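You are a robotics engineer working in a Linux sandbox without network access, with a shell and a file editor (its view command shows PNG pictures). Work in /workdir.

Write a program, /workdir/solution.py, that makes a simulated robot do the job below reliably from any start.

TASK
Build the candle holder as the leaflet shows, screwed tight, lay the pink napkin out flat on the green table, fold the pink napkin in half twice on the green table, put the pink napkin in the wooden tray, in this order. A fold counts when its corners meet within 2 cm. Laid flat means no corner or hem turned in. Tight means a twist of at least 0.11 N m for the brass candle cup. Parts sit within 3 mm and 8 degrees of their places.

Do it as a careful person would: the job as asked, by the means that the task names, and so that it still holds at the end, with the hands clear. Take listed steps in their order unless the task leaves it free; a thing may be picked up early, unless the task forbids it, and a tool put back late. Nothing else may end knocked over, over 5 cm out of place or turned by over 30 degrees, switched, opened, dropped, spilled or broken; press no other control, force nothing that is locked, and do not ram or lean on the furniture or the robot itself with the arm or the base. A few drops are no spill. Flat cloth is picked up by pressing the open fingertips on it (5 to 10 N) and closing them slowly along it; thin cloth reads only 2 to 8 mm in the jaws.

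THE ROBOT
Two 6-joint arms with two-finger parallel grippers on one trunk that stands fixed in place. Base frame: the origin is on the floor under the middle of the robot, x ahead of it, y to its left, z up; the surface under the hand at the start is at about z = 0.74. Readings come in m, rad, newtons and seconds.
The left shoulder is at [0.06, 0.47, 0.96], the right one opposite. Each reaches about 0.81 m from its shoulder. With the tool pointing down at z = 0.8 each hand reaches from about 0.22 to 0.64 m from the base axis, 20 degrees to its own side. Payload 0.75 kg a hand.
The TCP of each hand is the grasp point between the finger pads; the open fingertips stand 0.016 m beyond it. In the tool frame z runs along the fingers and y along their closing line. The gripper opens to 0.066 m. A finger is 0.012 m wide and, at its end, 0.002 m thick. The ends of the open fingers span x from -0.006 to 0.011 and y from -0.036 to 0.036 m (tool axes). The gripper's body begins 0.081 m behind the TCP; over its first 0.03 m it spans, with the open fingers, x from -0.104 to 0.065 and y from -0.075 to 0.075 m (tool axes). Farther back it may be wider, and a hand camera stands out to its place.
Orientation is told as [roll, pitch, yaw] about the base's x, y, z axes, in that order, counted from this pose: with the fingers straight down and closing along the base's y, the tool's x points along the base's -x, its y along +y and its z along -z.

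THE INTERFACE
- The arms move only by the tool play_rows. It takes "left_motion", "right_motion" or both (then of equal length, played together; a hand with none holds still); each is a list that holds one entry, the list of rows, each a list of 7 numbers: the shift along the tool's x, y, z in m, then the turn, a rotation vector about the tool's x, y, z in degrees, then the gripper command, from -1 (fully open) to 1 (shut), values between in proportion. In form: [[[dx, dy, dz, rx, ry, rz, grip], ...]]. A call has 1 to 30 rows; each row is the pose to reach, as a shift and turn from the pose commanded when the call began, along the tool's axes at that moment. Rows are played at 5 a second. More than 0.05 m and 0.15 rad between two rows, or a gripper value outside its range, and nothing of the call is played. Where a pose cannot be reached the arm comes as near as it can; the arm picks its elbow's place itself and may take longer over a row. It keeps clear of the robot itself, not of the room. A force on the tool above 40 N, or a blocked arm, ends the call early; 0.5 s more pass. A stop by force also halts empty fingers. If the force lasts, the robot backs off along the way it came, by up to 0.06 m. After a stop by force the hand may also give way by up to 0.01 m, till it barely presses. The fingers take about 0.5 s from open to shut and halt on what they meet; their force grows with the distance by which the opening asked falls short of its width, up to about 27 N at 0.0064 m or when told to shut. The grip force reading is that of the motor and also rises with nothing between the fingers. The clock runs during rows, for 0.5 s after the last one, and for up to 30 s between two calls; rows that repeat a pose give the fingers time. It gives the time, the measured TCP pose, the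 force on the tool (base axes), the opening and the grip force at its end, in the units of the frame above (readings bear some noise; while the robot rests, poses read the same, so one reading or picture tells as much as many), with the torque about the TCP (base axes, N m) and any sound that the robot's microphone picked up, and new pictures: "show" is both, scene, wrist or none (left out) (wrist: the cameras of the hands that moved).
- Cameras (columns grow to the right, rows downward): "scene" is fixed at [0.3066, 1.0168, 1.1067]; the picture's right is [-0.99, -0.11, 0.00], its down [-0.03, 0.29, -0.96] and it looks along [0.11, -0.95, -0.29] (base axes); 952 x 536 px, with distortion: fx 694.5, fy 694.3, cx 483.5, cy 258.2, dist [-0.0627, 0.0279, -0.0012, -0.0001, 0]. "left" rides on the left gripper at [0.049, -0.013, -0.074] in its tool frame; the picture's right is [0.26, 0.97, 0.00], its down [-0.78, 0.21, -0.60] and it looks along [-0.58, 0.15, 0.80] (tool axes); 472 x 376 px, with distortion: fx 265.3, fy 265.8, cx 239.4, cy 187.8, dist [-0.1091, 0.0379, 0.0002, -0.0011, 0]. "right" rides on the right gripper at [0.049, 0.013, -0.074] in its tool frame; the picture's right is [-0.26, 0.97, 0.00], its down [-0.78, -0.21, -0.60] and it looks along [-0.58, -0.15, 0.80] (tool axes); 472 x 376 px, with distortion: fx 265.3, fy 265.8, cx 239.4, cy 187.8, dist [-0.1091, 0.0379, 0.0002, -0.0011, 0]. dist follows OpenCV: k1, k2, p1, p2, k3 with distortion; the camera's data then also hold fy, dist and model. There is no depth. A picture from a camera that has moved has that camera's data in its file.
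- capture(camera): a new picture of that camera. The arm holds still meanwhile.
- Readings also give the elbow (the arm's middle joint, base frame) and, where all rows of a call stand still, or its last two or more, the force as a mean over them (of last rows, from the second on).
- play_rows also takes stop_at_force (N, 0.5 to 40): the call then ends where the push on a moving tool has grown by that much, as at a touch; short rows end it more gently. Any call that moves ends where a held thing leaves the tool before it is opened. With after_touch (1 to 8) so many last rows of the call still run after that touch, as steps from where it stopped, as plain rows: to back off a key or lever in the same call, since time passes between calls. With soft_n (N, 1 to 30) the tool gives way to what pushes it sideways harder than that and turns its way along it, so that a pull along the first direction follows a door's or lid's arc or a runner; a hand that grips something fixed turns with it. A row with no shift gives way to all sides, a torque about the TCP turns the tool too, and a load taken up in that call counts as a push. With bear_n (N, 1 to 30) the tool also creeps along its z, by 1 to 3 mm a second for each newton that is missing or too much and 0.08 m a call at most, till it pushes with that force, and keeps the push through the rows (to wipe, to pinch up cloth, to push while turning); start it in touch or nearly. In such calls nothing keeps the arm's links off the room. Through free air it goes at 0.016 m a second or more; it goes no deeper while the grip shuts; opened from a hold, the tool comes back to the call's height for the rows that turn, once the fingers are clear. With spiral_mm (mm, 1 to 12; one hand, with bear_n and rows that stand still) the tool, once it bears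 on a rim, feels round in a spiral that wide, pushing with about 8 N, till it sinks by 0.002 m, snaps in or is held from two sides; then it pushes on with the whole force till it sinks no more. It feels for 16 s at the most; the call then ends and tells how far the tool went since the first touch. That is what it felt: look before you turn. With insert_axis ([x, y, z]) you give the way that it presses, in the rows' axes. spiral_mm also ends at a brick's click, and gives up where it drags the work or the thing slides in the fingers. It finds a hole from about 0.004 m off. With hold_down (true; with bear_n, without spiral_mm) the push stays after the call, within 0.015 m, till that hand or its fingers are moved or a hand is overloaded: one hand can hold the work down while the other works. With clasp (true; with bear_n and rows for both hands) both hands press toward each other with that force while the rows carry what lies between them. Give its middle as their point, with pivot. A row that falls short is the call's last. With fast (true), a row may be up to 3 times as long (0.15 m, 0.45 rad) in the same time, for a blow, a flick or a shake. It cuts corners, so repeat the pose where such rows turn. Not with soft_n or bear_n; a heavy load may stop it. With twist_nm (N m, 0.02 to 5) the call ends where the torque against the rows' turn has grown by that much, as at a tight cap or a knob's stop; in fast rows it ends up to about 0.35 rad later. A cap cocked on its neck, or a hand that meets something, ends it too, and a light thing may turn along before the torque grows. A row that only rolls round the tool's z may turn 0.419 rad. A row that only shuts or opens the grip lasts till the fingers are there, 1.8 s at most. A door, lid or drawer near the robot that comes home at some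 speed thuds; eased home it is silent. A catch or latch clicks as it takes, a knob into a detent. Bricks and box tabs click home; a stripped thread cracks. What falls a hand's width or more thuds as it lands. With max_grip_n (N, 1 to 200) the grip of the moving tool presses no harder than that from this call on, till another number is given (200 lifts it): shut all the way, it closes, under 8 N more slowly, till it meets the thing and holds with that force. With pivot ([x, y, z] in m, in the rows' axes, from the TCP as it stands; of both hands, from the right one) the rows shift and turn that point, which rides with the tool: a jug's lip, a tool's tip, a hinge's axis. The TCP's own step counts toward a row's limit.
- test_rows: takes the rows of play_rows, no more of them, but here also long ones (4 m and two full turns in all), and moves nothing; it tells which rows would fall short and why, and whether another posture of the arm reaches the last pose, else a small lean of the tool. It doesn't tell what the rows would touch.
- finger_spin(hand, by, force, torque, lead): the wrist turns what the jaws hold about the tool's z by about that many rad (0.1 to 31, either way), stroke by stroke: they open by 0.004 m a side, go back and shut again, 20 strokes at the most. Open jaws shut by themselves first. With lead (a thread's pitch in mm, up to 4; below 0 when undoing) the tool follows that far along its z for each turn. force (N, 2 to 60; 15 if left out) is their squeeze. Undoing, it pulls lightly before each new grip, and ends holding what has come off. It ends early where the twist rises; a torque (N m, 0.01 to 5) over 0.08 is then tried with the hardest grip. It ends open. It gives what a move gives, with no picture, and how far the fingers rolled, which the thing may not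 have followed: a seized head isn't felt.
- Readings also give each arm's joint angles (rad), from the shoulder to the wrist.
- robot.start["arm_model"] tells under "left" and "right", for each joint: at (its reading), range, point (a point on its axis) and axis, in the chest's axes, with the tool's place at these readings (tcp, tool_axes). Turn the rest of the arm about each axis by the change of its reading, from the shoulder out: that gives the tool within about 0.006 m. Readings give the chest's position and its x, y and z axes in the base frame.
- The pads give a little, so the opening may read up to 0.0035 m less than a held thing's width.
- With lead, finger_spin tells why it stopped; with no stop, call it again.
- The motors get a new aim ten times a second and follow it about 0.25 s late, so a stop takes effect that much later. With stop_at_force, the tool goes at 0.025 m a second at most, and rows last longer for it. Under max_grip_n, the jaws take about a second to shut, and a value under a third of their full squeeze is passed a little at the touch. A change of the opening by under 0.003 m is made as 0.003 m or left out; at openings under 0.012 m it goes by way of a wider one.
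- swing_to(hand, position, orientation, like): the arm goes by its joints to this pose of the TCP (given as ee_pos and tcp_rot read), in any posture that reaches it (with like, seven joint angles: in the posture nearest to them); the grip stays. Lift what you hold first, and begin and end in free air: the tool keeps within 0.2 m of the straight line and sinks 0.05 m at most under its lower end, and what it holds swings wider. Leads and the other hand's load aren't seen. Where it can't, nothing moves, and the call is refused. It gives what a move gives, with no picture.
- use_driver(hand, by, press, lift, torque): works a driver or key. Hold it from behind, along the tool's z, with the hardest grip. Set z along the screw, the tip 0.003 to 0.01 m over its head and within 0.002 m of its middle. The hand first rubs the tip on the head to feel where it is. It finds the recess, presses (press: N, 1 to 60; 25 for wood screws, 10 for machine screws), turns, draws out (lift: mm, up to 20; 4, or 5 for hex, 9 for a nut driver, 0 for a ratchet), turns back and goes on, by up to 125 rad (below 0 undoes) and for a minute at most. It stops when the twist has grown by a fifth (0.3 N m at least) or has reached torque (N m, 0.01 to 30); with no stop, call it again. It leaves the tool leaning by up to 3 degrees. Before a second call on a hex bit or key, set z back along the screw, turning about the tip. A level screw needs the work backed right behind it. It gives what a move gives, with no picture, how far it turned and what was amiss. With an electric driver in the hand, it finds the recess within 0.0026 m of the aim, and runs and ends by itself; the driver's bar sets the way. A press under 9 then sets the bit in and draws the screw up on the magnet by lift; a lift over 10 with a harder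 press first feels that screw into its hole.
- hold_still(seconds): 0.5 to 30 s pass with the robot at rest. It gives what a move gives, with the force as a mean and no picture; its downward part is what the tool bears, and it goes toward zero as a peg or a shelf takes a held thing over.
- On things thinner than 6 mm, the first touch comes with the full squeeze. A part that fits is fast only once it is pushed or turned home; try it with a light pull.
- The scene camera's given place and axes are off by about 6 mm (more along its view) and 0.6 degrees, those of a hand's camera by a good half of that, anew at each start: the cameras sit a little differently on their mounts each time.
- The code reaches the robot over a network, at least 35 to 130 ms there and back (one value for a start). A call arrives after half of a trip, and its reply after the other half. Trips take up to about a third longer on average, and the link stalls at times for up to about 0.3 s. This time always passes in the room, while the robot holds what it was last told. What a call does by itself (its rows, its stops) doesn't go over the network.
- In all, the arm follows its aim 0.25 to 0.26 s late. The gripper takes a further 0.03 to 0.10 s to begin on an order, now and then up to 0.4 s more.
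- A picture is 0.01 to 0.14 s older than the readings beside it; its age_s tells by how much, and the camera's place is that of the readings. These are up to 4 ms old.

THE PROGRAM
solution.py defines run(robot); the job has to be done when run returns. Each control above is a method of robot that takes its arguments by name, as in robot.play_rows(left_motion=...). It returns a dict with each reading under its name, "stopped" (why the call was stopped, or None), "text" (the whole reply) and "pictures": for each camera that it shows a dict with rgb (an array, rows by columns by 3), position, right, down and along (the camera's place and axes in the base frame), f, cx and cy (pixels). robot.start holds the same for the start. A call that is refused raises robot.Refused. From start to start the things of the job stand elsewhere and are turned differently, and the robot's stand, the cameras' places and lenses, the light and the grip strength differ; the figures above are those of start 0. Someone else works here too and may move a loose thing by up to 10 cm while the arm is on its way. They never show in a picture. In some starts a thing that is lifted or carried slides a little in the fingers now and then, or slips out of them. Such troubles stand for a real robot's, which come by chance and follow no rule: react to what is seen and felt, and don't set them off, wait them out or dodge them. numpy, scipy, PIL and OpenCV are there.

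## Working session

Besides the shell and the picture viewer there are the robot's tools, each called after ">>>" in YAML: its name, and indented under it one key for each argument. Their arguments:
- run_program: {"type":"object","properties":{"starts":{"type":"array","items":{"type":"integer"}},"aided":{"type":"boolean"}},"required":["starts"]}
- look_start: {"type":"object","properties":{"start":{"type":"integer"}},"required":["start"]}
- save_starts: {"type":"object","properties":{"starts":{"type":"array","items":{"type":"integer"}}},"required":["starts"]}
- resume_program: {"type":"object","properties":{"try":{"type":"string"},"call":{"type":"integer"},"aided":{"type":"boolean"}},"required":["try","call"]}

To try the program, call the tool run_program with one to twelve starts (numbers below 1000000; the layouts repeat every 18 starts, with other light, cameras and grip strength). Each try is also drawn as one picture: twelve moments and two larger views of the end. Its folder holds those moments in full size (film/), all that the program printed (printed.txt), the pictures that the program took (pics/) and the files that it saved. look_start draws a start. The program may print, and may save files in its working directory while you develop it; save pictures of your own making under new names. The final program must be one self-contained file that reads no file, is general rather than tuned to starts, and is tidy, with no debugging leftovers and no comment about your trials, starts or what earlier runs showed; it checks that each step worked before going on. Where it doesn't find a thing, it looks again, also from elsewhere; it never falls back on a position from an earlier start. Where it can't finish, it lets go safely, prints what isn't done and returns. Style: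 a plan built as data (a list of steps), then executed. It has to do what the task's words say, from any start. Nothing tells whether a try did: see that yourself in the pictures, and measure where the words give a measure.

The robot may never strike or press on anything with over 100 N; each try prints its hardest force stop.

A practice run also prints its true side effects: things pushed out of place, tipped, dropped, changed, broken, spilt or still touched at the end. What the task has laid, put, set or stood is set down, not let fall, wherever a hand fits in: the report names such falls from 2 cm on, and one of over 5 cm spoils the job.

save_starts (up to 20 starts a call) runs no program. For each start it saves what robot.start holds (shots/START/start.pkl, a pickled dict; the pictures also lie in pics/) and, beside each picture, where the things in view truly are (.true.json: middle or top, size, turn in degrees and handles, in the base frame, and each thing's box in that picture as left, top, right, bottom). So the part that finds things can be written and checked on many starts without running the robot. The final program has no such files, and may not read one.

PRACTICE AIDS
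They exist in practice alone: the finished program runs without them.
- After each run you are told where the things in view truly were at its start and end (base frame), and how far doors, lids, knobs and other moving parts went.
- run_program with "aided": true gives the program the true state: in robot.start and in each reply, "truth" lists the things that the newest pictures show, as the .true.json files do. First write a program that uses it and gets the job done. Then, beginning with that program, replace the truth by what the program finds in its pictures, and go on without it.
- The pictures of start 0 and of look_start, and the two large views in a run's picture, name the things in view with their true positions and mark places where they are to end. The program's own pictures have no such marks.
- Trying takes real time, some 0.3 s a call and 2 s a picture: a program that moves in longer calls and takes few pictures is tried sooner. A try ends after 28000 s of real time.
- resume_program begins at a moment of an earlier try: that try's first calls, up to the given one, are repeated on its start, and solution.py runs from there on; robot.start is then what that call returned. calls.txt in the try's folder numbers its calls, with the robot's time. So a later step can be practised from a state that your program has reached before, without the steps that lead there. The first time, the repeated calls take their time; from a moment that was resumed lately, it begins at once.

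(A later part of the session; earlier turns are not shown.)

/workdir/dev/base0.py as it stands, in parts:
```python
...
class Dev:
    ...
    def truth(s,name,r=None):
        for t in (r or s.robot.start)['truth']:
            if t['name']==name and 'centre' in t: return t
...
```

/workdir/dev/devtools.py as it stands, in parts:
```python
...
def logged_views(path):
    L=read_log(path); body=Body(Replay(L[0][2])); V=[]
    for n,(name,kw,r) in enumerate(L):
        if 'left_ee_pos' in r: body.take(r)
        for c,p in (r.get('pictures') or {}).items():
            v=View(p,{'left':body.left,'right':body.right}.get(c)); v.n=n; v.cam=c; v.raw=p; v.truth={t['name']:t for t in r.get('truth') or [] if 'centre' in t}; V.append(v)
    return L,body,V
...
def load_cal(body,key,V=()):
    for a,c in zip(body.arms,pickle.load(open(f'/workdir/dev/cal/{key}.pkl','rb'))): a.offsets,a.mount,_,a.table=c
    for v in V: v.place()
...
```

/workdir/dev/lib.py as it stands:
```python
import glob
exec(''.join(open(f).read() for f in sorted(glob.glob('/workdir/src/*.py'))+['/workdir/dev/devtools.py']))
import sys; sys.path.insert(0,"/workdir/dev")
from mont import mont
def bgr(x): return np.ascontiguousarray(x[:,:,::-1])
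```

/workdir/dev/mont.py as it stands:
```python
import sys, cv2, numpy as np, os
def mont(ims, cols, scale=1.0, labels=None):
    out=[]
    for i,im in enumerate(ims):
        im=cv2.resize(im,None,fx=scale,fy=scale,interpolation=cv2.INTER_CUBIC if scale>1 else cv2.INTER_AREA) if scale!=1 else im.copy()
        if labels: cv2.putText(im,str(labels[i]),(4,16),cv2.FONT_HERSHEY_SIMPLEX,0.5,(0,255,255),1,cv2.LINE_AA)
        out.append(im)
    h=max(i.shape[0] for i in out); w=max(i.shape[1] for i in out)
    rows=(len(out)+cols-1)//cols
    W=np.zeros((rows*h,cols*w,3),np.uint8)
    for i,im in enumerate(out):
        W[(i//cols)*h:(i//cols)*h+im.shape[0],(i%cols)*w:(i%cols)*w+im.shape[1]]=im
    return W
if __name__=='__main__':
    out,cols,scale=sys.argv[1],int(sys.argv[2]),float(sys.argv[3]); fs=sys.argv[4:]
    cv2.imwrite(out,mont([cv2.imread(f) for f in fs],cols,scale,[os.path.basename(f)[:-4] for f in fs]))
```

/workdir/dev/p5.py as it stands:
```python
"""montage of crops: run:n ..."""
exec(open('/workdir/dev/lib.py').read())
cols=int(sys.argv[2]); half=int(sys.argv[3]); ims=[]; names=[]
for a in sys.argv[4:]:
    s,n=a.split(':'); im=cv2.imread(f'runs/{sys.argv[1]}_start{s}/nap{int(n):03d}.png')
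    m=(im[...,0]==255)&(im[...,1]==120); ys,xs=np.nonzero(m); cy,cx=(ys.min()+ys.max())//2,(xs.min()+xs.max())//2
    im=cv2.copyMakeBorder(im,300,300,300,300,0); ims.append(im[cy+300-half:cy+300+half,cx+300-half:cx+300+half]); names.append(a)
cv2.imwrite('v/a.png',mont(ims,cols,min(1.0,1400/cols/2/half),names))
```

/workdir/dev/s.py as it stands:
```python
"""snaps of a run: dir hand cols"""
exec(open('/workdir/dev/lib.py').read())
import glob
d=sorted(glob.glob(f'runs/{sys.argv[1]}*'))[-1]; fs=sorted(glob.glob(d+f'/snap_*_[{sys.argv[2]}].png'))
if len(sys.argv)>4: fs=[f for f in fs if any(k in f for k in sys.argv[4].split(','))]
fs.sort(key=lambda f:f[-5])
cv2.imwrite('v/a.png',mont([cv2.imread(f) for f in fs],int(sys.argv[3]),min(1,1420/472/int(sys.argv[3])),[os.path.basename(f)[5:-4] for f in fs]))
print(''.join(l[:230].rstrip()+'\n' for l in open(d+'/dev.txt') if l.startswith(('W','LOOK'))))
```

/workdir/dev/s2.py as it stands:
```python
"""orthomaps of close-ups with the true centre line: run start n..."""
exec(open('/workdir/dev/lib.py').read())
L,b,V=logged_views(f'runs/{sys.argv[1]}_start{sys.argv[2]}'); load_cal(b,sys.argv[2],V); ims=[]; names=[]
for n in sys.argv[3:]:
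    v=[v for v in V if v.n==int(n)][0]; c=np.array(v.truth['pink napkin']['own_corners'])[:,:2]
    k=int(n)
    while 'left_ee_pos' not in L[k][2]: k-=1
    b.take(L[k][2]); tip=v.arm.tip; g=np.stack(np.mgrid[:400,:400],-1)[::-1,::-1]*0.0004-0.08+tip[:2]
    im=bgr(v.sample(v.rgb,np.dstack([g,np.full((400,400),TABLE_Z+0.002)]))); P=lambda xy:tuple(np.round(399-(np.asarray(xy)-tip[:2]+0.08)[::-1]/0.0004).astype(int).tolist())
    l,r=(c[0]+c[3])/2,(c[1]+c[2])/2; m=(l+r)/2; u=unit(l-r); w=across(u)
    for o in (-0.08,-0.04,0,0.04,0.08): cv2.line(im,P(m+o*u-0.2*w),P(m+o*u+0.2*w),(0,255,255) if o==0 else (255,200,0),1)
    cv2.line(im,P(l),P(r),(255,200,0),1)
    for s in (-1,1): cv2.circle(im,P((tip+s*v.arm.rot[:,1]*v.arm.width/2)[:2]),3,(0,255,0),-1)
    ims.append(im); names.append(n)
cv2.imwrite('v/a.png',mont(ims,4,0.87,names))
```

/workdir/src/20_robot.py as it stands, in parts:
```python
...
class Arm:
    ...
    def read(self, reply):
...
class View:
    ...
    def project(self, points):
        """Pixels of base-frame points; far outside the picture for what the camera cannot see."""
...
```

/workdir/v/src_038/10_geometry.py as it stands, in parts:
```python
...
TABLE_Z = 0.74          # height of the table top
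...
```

```bash
cd /workdir; cat src/30_calibration.py; python3 dev/s2.py 042 22 6 7
```

```text
# --------------------------------------------------------------------------------------------
# Calibration: the errors of the joint readings and camera mounts, from views of the room
# --------------------------------------------------------------------------------------------

# Edges of the end of an open finger, in tool axes: its back, its end and its inner side.
FINGER_EDGES = np.array([[[0.0105, 0.0412, 0.004], [0.0077, 0.0374, TIP]],
                         [[0.0077, 0.033, TIP], [-0.0016, 0.033, TIP]],
                         [[-0.0016, 0.033, TIP], [-0.0088, 0.035, -0.004]]])


def pick(image, pixels):
    """Values of an image at a 2-D array of fractional pixels."""
    pixels = np.asarray(pixels, np.float32)
    return cv2.remap(image, pixels[..., 0], pixels[..., 1], cv2.INTER_LINEAR, borderMode=cv2.BORDER_REPLICATE)


def find_edges(image, pixels, normals, reach):
    """How far along each normal the image rises most steeply, and by how much it rises there."""
    steps = np.arange(-reach, reach + 0.01, 0.25)
    line = pixels[:, None] + normals[:, None] * steps[:, None]
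    rise = np.maximum(pick(image, line + normals[:, None]) - pick(image, line - normals[:, None]), 0)
    near = np.abs(steps - steps[rise.argmax(1)][:, None]) <= 1.5
    weight = near * np.maximum(rise - rise.max(1, keepdims=True) / 2, 0) + 1e-9
    return (weight * steps).sum(1) / weight.sum(1), rise.max(1)


def fit_mount(views):
    """The camera's shift on its mount, from where the open fingertips stand in these views."""
    view = views[0]
    image = np.percentile([v.rgb.max(2) for v in views], 75, axis=0).astype(np.float32)
    tcp, tool = view.joints[2:]
    share = np.linspace(0.2, 0.8, 9)[:, None]
    edges = np.array([(a + share * (b - a)) * [1, side, 1] for side in (-1, 1) for a, b in FINGER_EDGES])
    view.pos, view.rot = view.told

    def outline(shift):
        return view.project(tcp + (edges - shift) @ tool.T)

    along = np.diff(outline(np.zeros(3))[:, [0, -1]], axis=1)[:, 0]
    normals = np.repeat([unit(across(d)) * side for d, side in zip(along, [-1] * 3 + [1] * 3)], 9, axis=0)
    soft = np.log(cv2.GaussianBlur(image, (0, 0), 1) + 10)

    def contrast(shift):
        pixels = outline(shift).reshape(1, -1, 2)
        return (pick(soft, pixels + 3 * normals) - pick(soft, pixels - 3 * normals)).mean()

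    grid = np.arange(-0.012, 0.012, 0.001)
    shift = max((np.array([x, y, z]) for x in grid for y in grid for z in (-0.005, 0, 0.005)), key=contrast)
    for reach in (6, 4, 3, 2, 2):
        pixels = outline(shift).reshape(-1, 2)
        miss = find_edges(image, pixels, normals, reach)[0]
        slope = np.array([((outline(shift + d).reshape(-1, 2) - pixels) * normals).sum(1) for d in np.eye(3) * 1e-4]).T
        weight = 1 / np.sqrt(1 + (3 * miss / reach) ** 2)
        shift = shift + 1e-4 * np.linalg.lstsq(slope * weight[:, None], miss * weight, rcond=None)[0]
    view.place()
    return shift


def finger_mask(view, margin=2):
    """The pixels that the fingers cover."""
    tcp, tool = view.joints[2:]
    mask = np.zeros(view.rgb.shape[:2], np.uint8)
    for side in (-1, 1):
        tip = (FINGER_EDGES.reshape(-1, 3) - [0, (OPENING - view.width) / 2, 0]) * [1, side, 1] - view.arm.mount[:3]
        local = (tcp + tip @ tool.T - view.told[0]) @ view.told[1]
        pixels = cv2.projectPoints(local, np.zeros(3), np.zeros(3), view.matrix, view.dist)[0][:, 0]
        ends = [pixels[a] + 600 * unit(pixels[a] - pixels[b]) for a, b in ((0, 1), (5, 4))]
        outline = np.r_[[ends[0]], pixels, [ends[1]], [ends[0] + ends[1] - pixels[2]]]
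        cv2.fillPoly(mask, [np.round(outline).astype(np.int32)], 1)
    return cv2.dilate(mask, np.ones((2 * margin + 1,) * 2, np.uint8)) > 0


def find_features(view):
    """Rays (camera axes) and descriptors of the distinct spots in a view."""
    grey = cv2.resize(cv2.cvtColor(view.rgb, cv2.COLOR_RGB2GRAY), None, fx=2, fy=2, interpolation=cv2.INTER_CUBIC)
    free = cv2.resize((~finger_mask(view, 8)).astype(np.uint8), None, fx=2, fy=2)
    spots, looks = cv2.SIFT_create(contrastThreshold=0.015).detectAndCompute(grey, free)
    keep = [k for k, spot in enumerate(spots) if spot.size > 3.5]
    if len(keep) < 10:
        return np.zeros((0, 3)), np.zeros((0, 128), np.float32)
    pixels = (np.array([spots[k].pt for k in keep]) + 0.25) / 2 - 0.5
    return view.local_rays(pixels), np.sqrt(looks[keep] / looks[keep].sum(1, keepdims=True))


def match_features(view_a, found_a, view_b, found_b):
    """Index pairs of features that look alike and can be the same spot on or over the table."""
    if min(len(found_a[0]), len(found_b[0])) < 10:
        return []
    alike = found_a[1] @ found_b[1].T
    a, b = np.arange(len(alike)), alike.argmax(1)
    gaps = np.sqrt(np.maximum(2 - 2 * np.partition(alike, -2, axis=1)[:, -2:], 0))
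    keep = (alike.argmax(0)[b] == a) & (gaps[:, 1] < 0.78 * gaps[:, 0])
    a, b = a[keep], b[keep]
    rays_a, rays_b = found_a[0][a] @ view_a.rot.T, found_b[0][b] @ view_b.rot.T
    keep = np.zeros(len(a), bool)
    for z in TABLE_Z + np.arange(-0.01, 0.26, 0.02):
        far_a, far_b = (z - view_a.pos[2]) / rays_a[:, 2], (z - view_b.pos[2]) / rays_b[:, 2]
        apart = view_a.pos + far_a[:, None] * rays_a - view_b.pos - far_b[:, None] * rays_b
        keep |= (far_a > 0) & (far_b > 0) & (far_a < 0.8) & (np.linalg.norm(apart, axis=1) < 0.04 + 0.06 * far_a)
    a, b = a[keep], b[keep]
    if len(a) < 10:
        return []
    flat_a, flat_b = (found[0][k, :2] / found[0][k, 2:] for found, k in ((found_a, a), (found_b, b)))
    agree = cv2.findEssentialMat(flat_a, flat_b, np.eye(3), cv2.RANSAC, 0.999, 0.003)[1]
    if agree is None or agree.sum() < 10:
        return []
    return list(zip(a[agree[:, 0] > 0], b[agree[:, 0] > 0]))


def find_tracks(views):
    """Spots seen in three views or more, each as a list of (view number, ray in camera axes)."""
    found = [find_features(view) for view in views]
    parent = {}

    def root(node):
        while parent.setdefault(node, node) != node:
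            node = parent[node]
        return node

    for i in range(len(views)):
        for j in range(i):
            for a, b in match_features(views[i], found[i], views[j], found[j]):
                parent[root((i, a))] = root((j, b))
    groups = {}
    for node in list(parent):
        groups.setdefault(root(node), []).append(node)
    return [[(i, found[i][0][k]) for i, k in group] for group in groups.values()
            if len({i for i, _ in group}) == len(group) >= 3]


def cross_matrices(v):
    return np.cross(np.eye(3), v[:, None, :])


def adjust(views, tracks, arms):
    """Bundle adjustment of the arms' joint offsets and camera mounts.

    Each view may also lie a little off by itself, for the play in the gears. Returns the
    spots, the share of sightings that fit, and how unsure each arm's worst offset still is.
    """
    count = len(views)
    seen_in = np.array([i for track in tracks for i, _ in track])
    spot_of = np.array([k for k, track in enumerate(tracks) for _ in track])
    rays = np.array([ray for track in tracks for _, ray in track])
    focal = views[0].matrix[0, 0]
    own = [slice(12 * arms.index(view.arm), 12 * arms.index(view.arm) + 12) for view in views]
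    play = [slice(12 * len(arms) + 6 * i, 12 * len(arms) + 6 * i + 6) for i in range(count)]
    spread = np.r_[np.tile([0.04, 0.012, 0.012, 0.06, 0.04, 0.05] + [0.0003] * 3 + [0.004] * 3, len(arms)),
                   np.tile([0.0005] * 3 + [0.0018] * 3, count)]
    expected = np.r_[np.concatenate([np.r_[np.zeros(6), arm.mount[:3], np.zeros(3)] for arm in arms]), np.zeros(6 * count)]
    x, weight = expected.copy(), np.ones(len(rays))

    def summed(values, index, size):
        total = np.zeros((size, *values.shape[1:]))
        np.add.at(total, index, values)
        return total

    for step in range(14):
        places, turns, slope = np.zeros((count, 3)), np.zeros((count, 3, 3)), np.zeros((count, 6, len(x)))
        for i, view in enumerate(views):
            pos, rot = view.placed(*x[own[i]].reshape(2, 6))
            axes, points, tcp, tool = view.joints
            hinges = np.r_[points, np.tile(tcp + TIP * tool[:, 2], (3, 1))]
            twists = np.c_[np.cross(np.r_[axes, tool.T], pos - hinges), np.r_[axes, tool.T]].T
            places[i], turns[i] = pos + x[play[i]][:3], turn(x[play[i]][3:]) @ rot
            slope[i, :, own[i]] = np.c_[twists[:, :6], np.eye(6, 3) @ tool, twists[:, 6:]]
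            slope[i, :, play[i]] = np.eye(6)
        slope = slope.reshape(6 * count, -1)
        sight = np.einsum("nij,nj->ni", turns[seen_in], rays)
        sideways = np.eye(3) - sight[:, :, None] * sight[:, None, :]
        far = np.ones(len(rays))
        for _ in range(2):
            scaled = sideways * (weight / far ** 2)[:, None, None]
            pull = summed(np.einsum("nij,nj->ni", scaled, places[seen_in]), spot_of, len(tracks))
            spots = np.linalg.solve(summed(scaled, spot_of, len(tracks)) + 1e-7 * np.eye(3), pull[..., None])[..., 0]
            line = spots[spot_of] - places[seen_in]
            far = np.maximum(np.linalg.norm(line, axis=1), 0.05)
        line = line / far[:, None]
        miss = (line - sight) * focal
        error = np.linalg.norm(miss, axis=1)
        weight = 1 / (1 + (error / max(0.5, 8 * 0.6 ** step)) ** 2)
        by_spot = (np.eye(3) - line[:, :, None] * line[:, None, :]) * (focal / far)[:, None, None]
        by_view = np.concatenate([-by_spot, cross_matrices(sight) * focal], 2)
        trust = 4 * weight[:, None, None]
        view_t, spot_t = trust * by_view.transpose(0, 2, 1), trust * by_spot.transpose(0, 2, 1)
        link = np.zeros((count, 6, len(tracks), 3))
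        link[seen_in, :, spot_of, :] = view_t @ by_spot
        give = np.linalg.inv(summed(spot_t @ by_spot, spot_of, len(tracks)) + np.eye(3))
        passed = np.einsum("aitj,tjk->aitk", link, give).reshape(6 * count, -1)
        stiff = -passed @ link.reshape(6 * count, -1).T
        for i, block in enumerate(summed(view_t @ by_view, seen_in, count)):
            stiff[6 * i:6 * i + 6, 6 * i:6 * i + 6] += block
        push = (summed(view_t @ miss[..., None], seen_in, count).ravel()
                - passed @ summed(spot_t @ miss[..., None], spot_of, len(tracks)).ravel())
        stiff = slope.T @ stiff @ slope + np.diag(spread ** -2)
        x = x - np.linalg.solve(stiff, slope.T @ push + (x - expected) / spread ** 2)
    unsure = np.sqrt(np.diag(np.linalg.inv(stiff)))
    for k, arm in enumerate(arms):
        arm.offsets, arm.mount = x[12 * k:12 * k + 12].reshape(2, 6)
    for view in views:
        view.place()
    good = summed((error > 1.0).astype(float), spot_of, len(tracks)) == 0
    return spots[good], float((error < 1.0).mean()), [unsure[12 * k + 1:12 * k + 6].max() for k in range(len(arms))]


# Poses for the first look round: x, y (mirrored for the right hand), height, yaw and lean.
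SURVEY = [((0.28, 0.27, 0.30, 0.0, 0.0), (0.28, 0.27, 0.30, -0.2, 0.0)),
          ((0.30, 0.47, 0.27, -0.5, 0.0), (0.36, 0.42, 0.27, -1.0, 0.0)),
          ((0.46, 0.46, 0.20, -1.2, 0.0), (0.48, 0.33, 0.20, -1.3, 0.0)),
          ((0.45, 0.30, 0.17, -0.3, 0.35), None),
          ((0.42, 0.10, 0.17, 0.7, 0.0), None),
          ((0.40, 0.00, 0.18, -0.5, 0.45), None),
          ((0.33, 0.15, 0.23, -0.7, 0.0), None),
          ((0.32, 0.36, 0.26, 0.1, 0.0), (0.33, 0.12, 0.23, -0.7, 0.0)),
          (None, (0.40, 0.00, 0.18, -0.5, 0.45)),
          (None, (0.40, -0.05, 0.20, -0.9, 0.6)),
          (None, (0.40, 0.10, 0.18, 0.1, 0.0))]


def park_pose(arm):
    return at((0.30, 0.42 * arm.side), 0.27), attitude(-0.2 * arm.side)


def calibrate(body):
    """Look round with both hands and find the errors of their readings. Returns the views and spots."""
    views = []
    for stops in SURVEY:
        goals = {arm: [(at((stop[0], stop[1] * arm.side), stop[2]), attitude(stop[3] * arm.side, stop[4]))]
                 for arm, stop in zip(body.arms, stops) if stop}
        body.move(goals, grip=-1, rest=2)
        views += [body.view(arm) for arm in goals]
    body.move({arm: [park_pose(arm)] for arm in body.arms})
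    for arm in body.arms:
        own = [view for view in views if view.arm is arm]
        arm.mount[:3] = fit_mount(own)
        arm.table = table_colour(own)
    spots, share, unsure = adjust(views, find_tracks(views), body.arms)
    return views, spots, share, unsure
```

View /workdir/v/a.png

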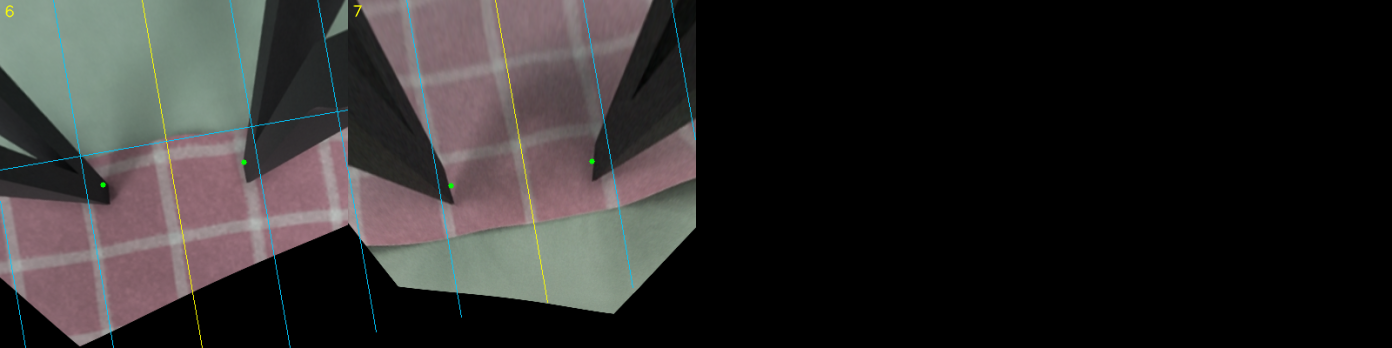

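>>> resume_program:
  try: "040_start22"
  call: 59
  aided: true

```text
start 22: the program ran to its end; ended at 158 s after 30 calls; force stops 0; side effects: none; picture: runs/043_start22/film.png
truly, at the start (base frame, m): birch foot middle [0.448, 0.241, 0.769], turned 80.0 degrees; teal leaf collar middle [0.333, 0.473, 0.746], turned 74.0 degrees; red berry ring middle [0.464, 0.46, 0.746], turned 24.0 degrees; brass drip dish middle [0.306, 0.242, 0.745], turned 159.0 degrees; short red candle middle [0.473, 0.379, 0.777], turned -174.0 degrees; brass candle cup middle [0.539, 0.205, 0.755], turned -31.0 degrees; pink napkin middle [0.377, 0.057, 0.755], its own corners [[0.406, 0.096, 0.741], [0.459, 0.039, 0.744], [0.405, -0.079, 0.741], [0.29, 0.142, 0.741]], 33% lying open; green table top [0.555, 0.05, 0.74], turned -90.0 degrees; wooden tray top [0.515, -0.271, 0.745], turned -104.0 degrees; wooden tray middle [0.515, -0.271, 0.754], turned -104.0 degrees
truly, at the end (base frame, m): birch foot middle [0.454, 0.353, 0.769], turned 75.0 degrees; teal leaf collar middle [0.333, 0.473, 0.746], turned 74.0 degrees; red berry ring middle [0.464, 0.46, 0.746], turned 24.0 degrees; brass drip dish middle [0.311, 0.332, 0.745], turned 153.0 degrees; short red candle middle [0.479, 0.404, 0.777], turned 162.0 degrees; brass candle cup middle [0.543, 0.319, 0.755], turned -32.0 degrees; pink napkin middle [0.394, 0.026, 0.744], its own corners [[0.317, 0.101, 0.752], [0.325, 0.099, 0.741], [0.318, 0.096, 0.741], [0.313, 0.103, 0.741]], 25% lying open; green table top [0.555, 0.05, 0.74], turned -90.0 degrees; wooden tray top [0.515, -0.271, 0.745], turned -104.0 degrees; wooden tray middle [0.515, -0.271, 0.754], turned -104.0 degrees
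```

```bash
cd /workdir; python3 dev/s.py 043 lr 4
```

```text
W {'gap': 0.056, 'stop': 0.024, 'lay': True}
W fold (array([0.4031, 0.0613]), 1.7397852311074278) (array([0.4 , 0.03]), 3.141592653589793) -0.128 [[0.1, 0.1, 0.1, 0.1, 0.1, 0.1, 0.1], [-0.5, -0.5, -0.5, -0.5, -0.5, -0.5, -0.5]]
W line left [-0.0006  0.0035]
W line right [-0.0001  0.0005]
W off [array([-0.,  1., -3.]), array([2., 2., 0.])]
W down [[453, 233, 11], [511, -81, 3], [507, -86, 1], [455, 232, 1]] top 14 [[468, 77, -2], [345, 54, 5]] [0.0557, 0.0557] [12, 12]
W gathered [[456, 217, 10], [511, -66, 4], [507, -70, 1], [457, 216, 1]] top 18 [[468, 77, -2], [346, 53, 5]] [0.0235, 0.023] [12, 11]
W unloaded  top 19 [[468, 78, -1], [346, 53, 5]] [0.023, 0.0227] [-2, -4]
W shut [[456, 216, 11], [510, -66, 4], [508, -69, 1], [459, 216, 1]] top 21 [[470, 76, 0], [347, 55, 8]] [0.0045, 0.0017] [0, -2]
W hang [[472, 86, 26], [479, 55, 27], [477, 59, 26], [479, 77, 24]] top 189 [[470, 75, 169], [347, 53, 177]] [0.0045, 0.0017] [-5, -5]
W carried [0.0045, 0.0017] [[248, 93, 13], [276, 98, 12], [271, 96, 10], [256, 94, 7]]
W carried [0.0045, 0.0017] [[318, 101, 12], [324, 99, 1], [318, 96, 1], [313, 103, 1]]
LOOK 30 rt 171 area 0.257 [152. 147. 148. 154.] [203. 222.] [163. 181.] [ 5. 15. 13.  3.] True 0.25 0.766 [[317, 101, 12], [325, 99, 1], [318, 96, 1], [313, 103, 1]]
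```

View /workdir/v/a.png

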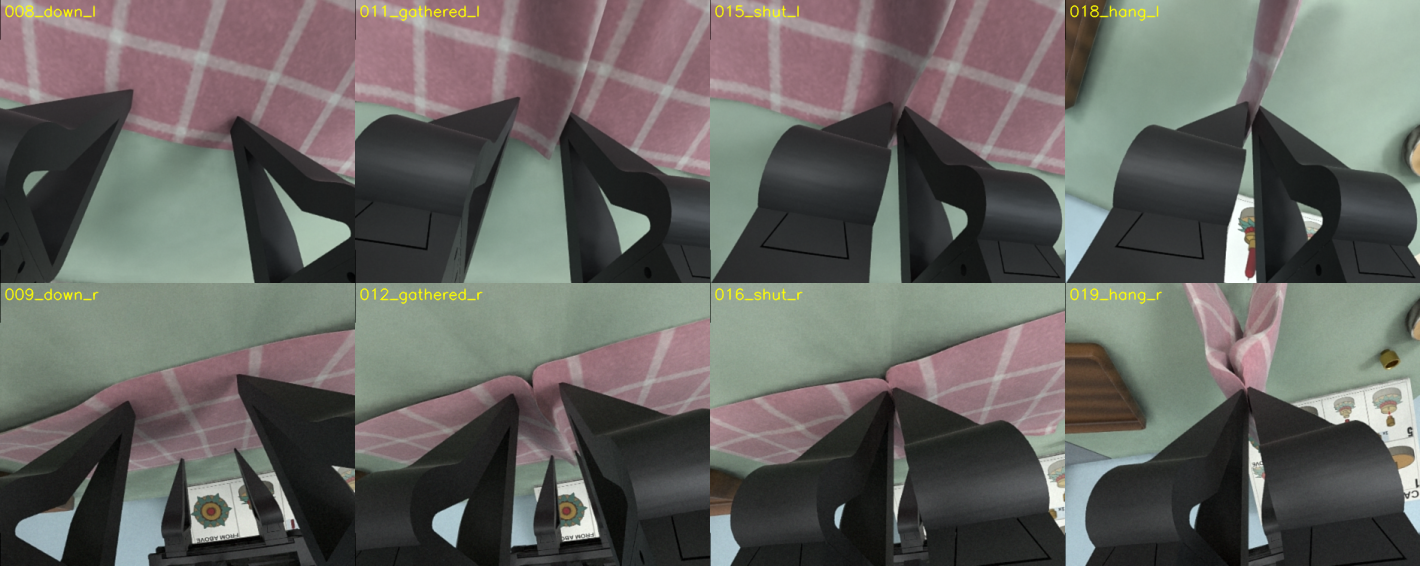

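```bash
cd /workdir; cp runs/043_start22/nap030.png runs/040_start22/nap999.png; for s in 15 51 33 69 29; do echo "== $s"; grep -E '^LOOK|^W (sweep|square|tug|pinch|site|AGAIN)' runs/040_start$s/dev.txt | sed 's/np.float64//g; s/array//g; s/  */ /g; s/\.\]/]/g; s/\. / /g' | awk '/^LOOK/{printf "  L%s a%s\n",$2,$6; next} /^W pinch/{sub(/W pinch \[[^]]*\] \[[^]]*\]/,""); printf "%s",$0; next} {printf "%s",substr($0,3,70)}' | head -14; done; python3 dev/p5.py 040 6 200 22:999 15:48 15:69 15:91 15:137 15:158 51:46 51:70 51:91 51:112 51:133 51:178 $(grep LOOK runs/040_start33/dev.txt | head -6 | awk '{printf "33:%s ",$2}') $(grep LOOK runs/040_start69/dev.txt | head -3 | awk '{printf "69:%s ",$2}') $(grep LOOK runs/040_start29/dev.txt | head -3 | awk '{printf "29:%s ",$2}')
```

```text
== 15
site (([0.462, 0.016]), 0.0)  L21 a0.25
sweep -1 228 0 [0.5256 0.0998] [0.4117 0.0456] [0.0023, 0.0019]  L48 a0.519
sweep 1 260 0 [0.5429 0.0993] [ 0.4551 -0.0647] [0.0015, 0.0019]  L69 a0.852
sweep -1 284 0 [0.3121 0.1159] [ 0.363 -0.0758] [0.0019, 0.0023]  L91 a0.845
square 0 0.2 (([0.4548, 0.0153]), -0.057343426113097194)  L103 a0.905
square 1 0.2 (([0.4571, 0.0101]), -0.012889821030904941)  L113 a0.949
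square 0 0.2 (([0.4617, 0.0144]), -0.011488329343822238)  L125 a0.95
square 1 0.2 (([0.4605, 0.007 ]), 0.004319759133883955)  L137 a0.962
sweep 1 314 0 [0.607 0.1319] [ 0.6133 -0.1208] [0.0015, 0.0015]  L158 a0.986
sweep -1 289 0 [0.3125 0.1426] [ 0.3149 -0.0834] [0.0, 0.0019]AGAIN the fingers have not got the napkin  L172 a0.947
sweep -1 254 0 [0.307 0.1213] [ 0.3152 -0.0711] [0.0027, 0.0034]  L193 a0.831
square 0 0.6 (([ 0.4563, -0.003 ]), 0.07161993462369819)  L205 a0.823
== 51
site (([0.462, 0.016]), 0.0)  L21 a0.246
sweep -1 255 0.3 [0.5239 0.0994] [0.4129 0.0254] [0.0019, 0.0024]  L46 a0.628
sweep 1 296 0 [0.5632 0.1098] [ 0.4442 -0.0819] [0.0019, 0.0019]  L70 a0.792
sweep -1 268 0 [0.344 0.0992] [ 0.394 -0.0851] [0.0019, 0.0019]  L91 a0.73
sweep 1 309 0 [0.5799 0.0856] [ 0.5414 -0.1486] [0.0019, 0.0043]  L112 a0.824
sweep -1 309 0 [0.3342 0.1419] [ 0.3675 -0.0901] [0.0019, 0.0019]  L133 a0.878
square 0 0.2 (([0.4542, 0.005 ]), -0.03558264517263912)  L145 a0.841
square 1 0.2 (([0.455 , 0.0102]), 0.0008208173482075455)  L157 a0.824
sweep 1 283 0 [0.6057 0.0975] [ 0.5997 -0.1242] [0.0016, 0.0022]  L178 a0.872
sweep -1 288 0 [0.3065 0.1323] [ 0.2995 -0.0906] [0.0019, 0.0016]  L200 a0.878
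square 0 0.2 (([0.4605, 0.0139]), -0.009659545967392363)  L212 a0.855
square 1 0.2 (([0.462, 0.014]), 0.04178683373020693)  L224 a0.84
sweep 1 283 0 [0.6081 0.1227] [ 0.6146 -0.0996] [0.0016, 0.0016]  L245 a0.884
== 33
site (([0.4495, 0.016 ]), 0.0)  L21 a0.249
sweep -1 226 0 [0.5214 0.0985] [0.4104 0.0449] [0.002, 0.0116]  L46 a0.657
sweep 1 312 0 [0.5608 0.1174] [ 0.4185 -0.086 ] [0.002, 0.002]  L68 a0.969
sweep -1 320 0 [0.3097 0.1424] [ 0.3152 -0.1004] [0.002, 0.002]  L89 a0.893
square 1 0.6 (([0.44 , 0.0128]), -0.013737412841108281)  L101 a0.872
square 0 0.2 (([0.4489, 0.0114]), 0.028300876098302924)  L113 a0.971
square 1 0.2 (([0.4436, 0.0063]), 0.003162063340974846)  L123 a0.959
square 0 0.2 (([0.4482, 0.0087]), 0.017790174753649527)  L135 a0.97
sweep 1 325 0 [0.5899 0.1396] [ 0.5828 -0.1229] [0.002, 0.0071]  L156 a0.967
sweep -1 336 0 [0.3092 0.1537] [ 0.3087 -0.1075] [0.002, 0.002]  L177 a0.954
square 0 1.0 (([0.4495, 0.016 ]), 0.0)  L189 a0.986
 [0.002, 0.002]  L206 a0.513
  L220 a0.472
 [0.0027, 0.002]  L239 a0.301
== 69
site (([0.462, 0.016]), 0.0)  L21 a0.249
sweep -1 226 0 [0.5239 0.0988] [0.4122 0.0443] [0.002, 0.0017]  L43 a0.633
sweep 1 279 0 [0.5698 0.1376] [ 0.4624 -0.0493] [0.0029, 0.0017]  L67 a0.789
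sweep -1 313 0 [0.3385 0.1063] [ 0.4122 -0.1247] [0.0019, 0.0019]  L88 a0.994
 [0.0022, 0.0021]  L105 a0.512
  L119 a0.483
 [0.0022, 0.002]  L138 a0.281
 [0.0026]  L164 a0.274
== 29
site (([0.412, 0 ]), 0.0)  L21 a0.291
sweep -1 309 0.6 [0.2966 0.099 ] [ 0.3874 -0.0684] [0.0018, 0.0]AGAIN the fingers have not got the napkin  L35 a0.318
sweep -1 317 0.6 [0.2951 0.1114] [ 0.389 -0.069] [0.0021, 0.0021]  L56 a0.799
square 0 0.6 (([ 0.3957, -0.0047]), -0.05308883444859333)  L68 a0.759
sweep 1 315 0 [0.5305 0.1007] [ 0.4576 -0.1395] [0.0021, 0.0021]  L89 a0.907
sweep -1 290 0 [0.2949 0.1025] [ 0.286 -0.1179] [0.0021, 0.0021]  L110 a0.991
 [0.0018, 0.0021]  L127 a0.496
  L139 a0.471
 [0.0027, 0.0105]  L158 a0.292
 [0.0024]  L183 a0.206
```

View /workdir/v/a.png

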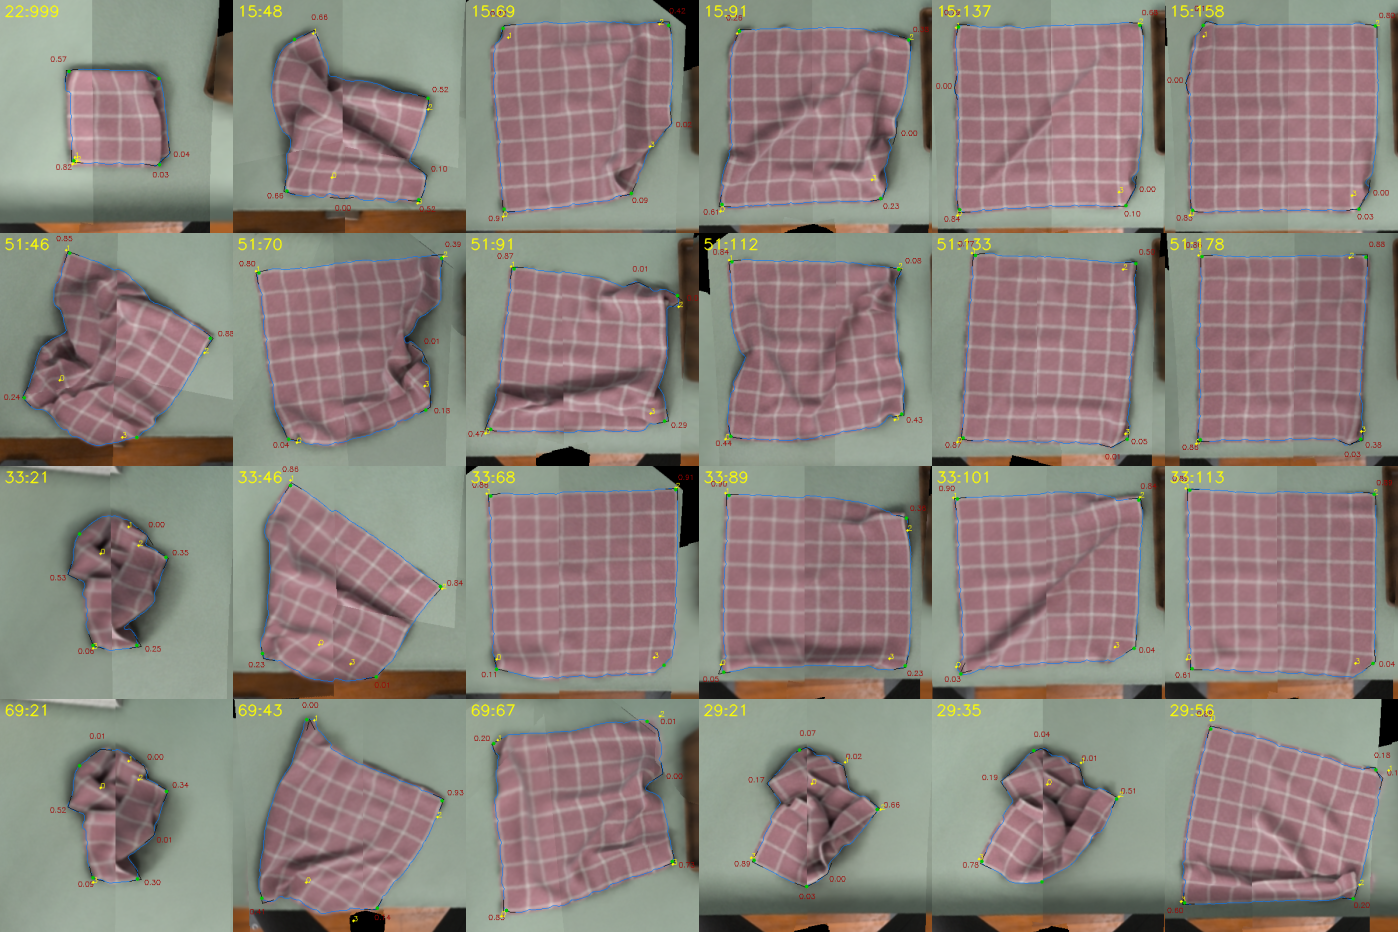

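```bash
cd /workdir; cat > dev/p9.py <<'EOF'
"""larger scene crops before a look: run k s:n ..."""
exec(open('/workdir/dev/lib.py').read())
ims=[]; names=[]
for a in sys.argv[3:]:
    s,n=a.split(':'); L,b,V=logged_views(f'runs/{sys.argv[1]}_start{s}'); load_cal(b,s,V)
    for v in [v for v in V if v.cam=='scene' and v.n<int(n)][-3:][:int(sys.argv[2])]:
        T=v.truth['pink napkin']; x,y=v.project(np.array(T['centre'])).astype(int); y=np.clip(y,125,536-125); im=cv2.resize(bgr(v.rgb)[y-125:y+125,x-85:x+85],None,fx=2,fy=2,interpolation=cv2.INTER_CUBIC)
        ims.append(im); names.append(f'{s}:{v.n}')
        print(s,v.n,[[round(x*1000) for x in (c[0],c[1],c[2]-TABLE_Z)] for c in T['own_corners']])
    del L,V
cv2.imwrite('v/a.png',mont(ims,4,1,names))
EOF
python3 dev/p9.py 040 1 15:158 51:178 33:156 33:89; for s in 15 51 33; do echo "== $s"; grep -E '^LOOK|^W (sweep|carried)' runs/040_start$s/dev.txt | sed -E 's/^(LOOK [0-9]+).*(\[\[.*)/\1 \2/; s/W carried \[[^]]*\]/   /' | sed -n 1,32p | cut -c1-100 | grep -v '^W' | paste - - | head -14; done
```

```text
15 147 [[199, 168, 14], [244, 127, 275], [251, -99, 272], [246, -104, 26]]
51 167 [[232, 168, 19], [243, 114, 272], [240, -84, 298], [196, -114, 30]]
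33 145 [[241, 186, 33], [254, 130, 274], [244, -97, 279], [249, -107, 31]]
33 78 [[671, 129, 272], [669, 164, 43], [631, -108, 31], [666, -92, 298]]
== 15
LOOK 21 [[564, 78, 0], [610, 30, 18], [578, 13, 18], [402, 91, 1]]	    [[685, 105, 214], [685, 154, 20], [632, -56, 50], [639, -22, 292]]
    [[342, 74, 1], [580, 87, 10], [452, -81, 1], [317, -62, 37]]	    [[346, 68, 1], [572, 97, 15], [450, -83, 1], [320, -56, 15]]
LOOK 48 [[321, 71, 1], [568, 103, 13], [438, -94, 1], [277, -76, 10]]	    [[197, 132, 16], [233, 111, 306], [239, -72, 290], [251, -123, 49]]
    [[268, 148, 9], [561, 104, 43], [585, -74, 14], [398, -92, 1]]	    [[269, 147, 9], [565, 107, 9], [593, -71, 0], [402, -95, 1]]
LOOK 69 [[293, 147, 10], [600, 138, 1], [623, -121, 1], [413, -105, 1]]	    [[659, 119, 266], [692, 132, 32], [681, -130, 25], [676, -53, 258]]
    [[327, 124, 5], [591, 138, 1], [585, -148, 1], [362, -70, 0]]	    [[327, 123, 1], [591, 138, 1], [585, -148, 1], [366, -72, 1]]
LOOK 91 [[294, 174, 4], [599, 145, 1], [589, -150, 4], [348, -86, 1]]	LOOK 103 [[295, 148, 3], [614, 167, 1], [595, -144, 2], [333, -106, 1]]
LOOK 113 [[292, 166, 5], [614, 166, 1], [619, -147, 1], [334, -103, 1]]	LOOK 125 [[293, 148, 3], [615, 168, 1], [614, -149, 2], [329, -123, 1]]
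LOOK 137 [[292, 164, 6], [614, 166, 1], [621, -147, 1], [332, -113, 1]]	    [[199, 168, 14], [244, 127, 275], [251, -99, 272], [246, -104, 26]]
    [[281, 179, 4], [586, 116, 14], [594, -101, 18], [313, -98, 1]]	    [[284, 181, 3], [576, 107, 1], [598, -92, 12], [317, -101, 1]]
LOOK 158 [[297, 176, 4], [604, 152, 0], [623, -142, 2], [331, -102, 1]]	LOOK 172 [[290, 152, 3], [596, 154, 0], [620, -148, 2], [329, -94, 1]]
    [[666, 104, 269], [694, 120, 32], [679, -130, 16], [685, -54, 257]]	    [[333, 116, 7], [592, 118, 1], [608, -159, 1], [374, -62, 1]]
    [[323, 121, 1], [592, 118, 1], [608, -157, 1], [376, -65, 1]]	LOOK 193 [[256, 69, 3], [564, 112, 1], [610, -162, 1], [349, -124, 1]]
== 51
LOOK 21 [[564, 78, 0], [610, 30, 18], [578, 13, 18], [402, 91, 1]]	    [[667, 62, 192], [689, 97, 32], [627, -74, 128], [690, -42, 262]]
    [[372, 106, 1], [613, 109, 1], [411, -99, 1], [336, -35, 1]]	    [[371, 107, 1], [600, 117, 1], [411, -99, 1], [331, -30, 0]]
LOOK 46 [[362, 150, 1], [585, 139, 1], [409, -98, 1], [264, 43, 0]]	    [[220, 132, 32], [257, 126, 279], [243, -96, 274], [252, -96, 95]]
    [[336, 117, 1], [594, 120, 15], [591, -88, 4], [429, -97, 1]]	    [[336, 117, 1], [598, 116, 1], [598, -100, 1], [429, -97, 1]]
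LOOK 70 [[335, 115, 1], [629, 185, 1], [654, -136, 1], [432, -104, 0]]	    [[662, 102, 282], [713, 106, 37], [656, -122, 66], [681, -61, 259]]
    [[337, 122, 15], [593, 118, 1], [525, -167, 1], [371, -76, 1]]	    [[335, 117, 11], [593, 118, 1], [525, -167, 1], [361, -99, 1]]
LOOK 91 [[307, 162, 8], [593, 118, 1], [524, -169, 1], [341, -121, 0]]	    [[230, 178, 35], [253, 129, 281], [246, -92, 304], [203, -117, 53]]
    [[329, 179, 4], [590, 125, 17], [581, -84, 33], [359, -109, 3]]	    [[329, 179, 4], [597, 122, 1], [587, -77, 6], [359, -109, 3]]
LOOK 112 [[324, 181, 5], [631, 175, 1], [617, -115, 1], [357, -109, 3]]	    [[662, 132, 271], [683, 150, 32], [682, -137, 38], [693, -89, 260]]
    [[333, 133, 3], [618, 161, 1], [606, -120, 1], [357, -84, 2]]	    [[329, 126, 1], [618, 161, 1], [606, -120, 1], [355, -78, 1]]
LOOK 133 [[293, 161, 4], [617, 136, 1], [589, -123, 1], [307, -127, 8]]	LOOK 145 [[295, 151, 4], [617, 152, 1], [587, -105, 1], [308, -136, 10]]
LOOK 157 [[301, 162, 6], [615, 132, 1], [601, -128, 1], [313, -123, 10]]	    [[232, 168, 19], [243, 114, 272], [240, -84, 298], [196, -114, 30]]
    [[287, 177, 8], [589, 115, 11], [583, -80, 39], [304, -112, 9]]	    [[290, 176, 8], [593, 121, 1], [589, -72, 13], [308, -113, 9]]
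== 33
LOOK 21 [[564, 78, 0], [610, 30, 18], [578, 13, 18], [402, 91, 1]]	    [[621, 88, 187], [702, 90, 21], [629, -93, 67], [643, -42, 287]]
    [[348, 54, 1], [601, 135, 1], [407, -109, 1], [307, -29, 10]]	    [[349, 50, 1], [599, 137, 1], [403, -112, 1], [303, -28, 7]]
LOOK 46 [[309, 94, 1], [591, 143, 1], [405, -117, 1], [276, 40, 1]]	    [[250, 170, 28], [243, 123, 276], [242, -76, 297], [230, -115, 31]]
    [[332, 160, 1], [577, 128, 5], [585, -82, 23], [318, -90, 1]]	    [[335, 165, 1], [583, 127, 1], [592, -76, 1], [318, -90, 1]]
LOOK 68 [[323, 173, 1], [607, 190, 1], [617, -134, 1], [326, -97, 1]]	    [[671, 129, 272], [669, 164, 43], [631, -108, 31], [666, -92, 298]]
    [[327, 128, 4], [562, 166, 1], [531, -124, 4], [343, -88, 16]]	    [[326, 124, 0], [561, 167, 1], [531, -123, 4], [341, -78, 0]]
LOOK 89 [[294, 171, 1], [588, 163, 1], [524, -149, 1], [304, -118, 1]]	LOOK 101 [[300, 167, 1], [590, 172, 1], [591, -148, 1], [334, -105, 1]]
LOOK 113 [[305, 167, 1], [598, 169, 1], [588, -153, 1], [298, -122, 1]]	LOOK 123 [[302, 169, 1], [595, 171, 1], [601, -150, 2], [310, -117, 1]]
LOOK 135 [[308, 169, 1], [600, 175, 1], [590, -150, 1], [301, -118, 1]]	    [[241, 186, 33], [254, 130, 274], [244, -97, 279], [249, -107, 31]]
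    [[299, 186, 1], [578, 128, 4], [583, -87, 19], [312, -103, 1]]	    [[299, 186, 1], [590, 129, 1], [589, -90, 1], [312, -103, 1]]
LOOK 156 [[298, 186, 1], [617, 175, 1], [606, -139, 1], [315, -102, 1]]	    [[664, 114, 261], [638, 174, 15], [627, -109, 5], [665, -76, 297]]
    [[311, 124, 0], [619, 187, 1], [602, -138, 1], [345, -81, 7]]	    [[311, 124, 1], [613, 184, 2], [597, -142, 1], [345, -67, 0]]
LOOK 177 [[274, 178, 1], [597, 145, 1], [561, -173, 1], [248, -122, -6]]	LOOK 189 [[283, 178, 1], [607, 176, 2], [601, -147, 1], [276, -142, 1]]
    [[516, 219, 6], [527, 205, 5], [543, -115, 45], [549, -97, 10]]	
```

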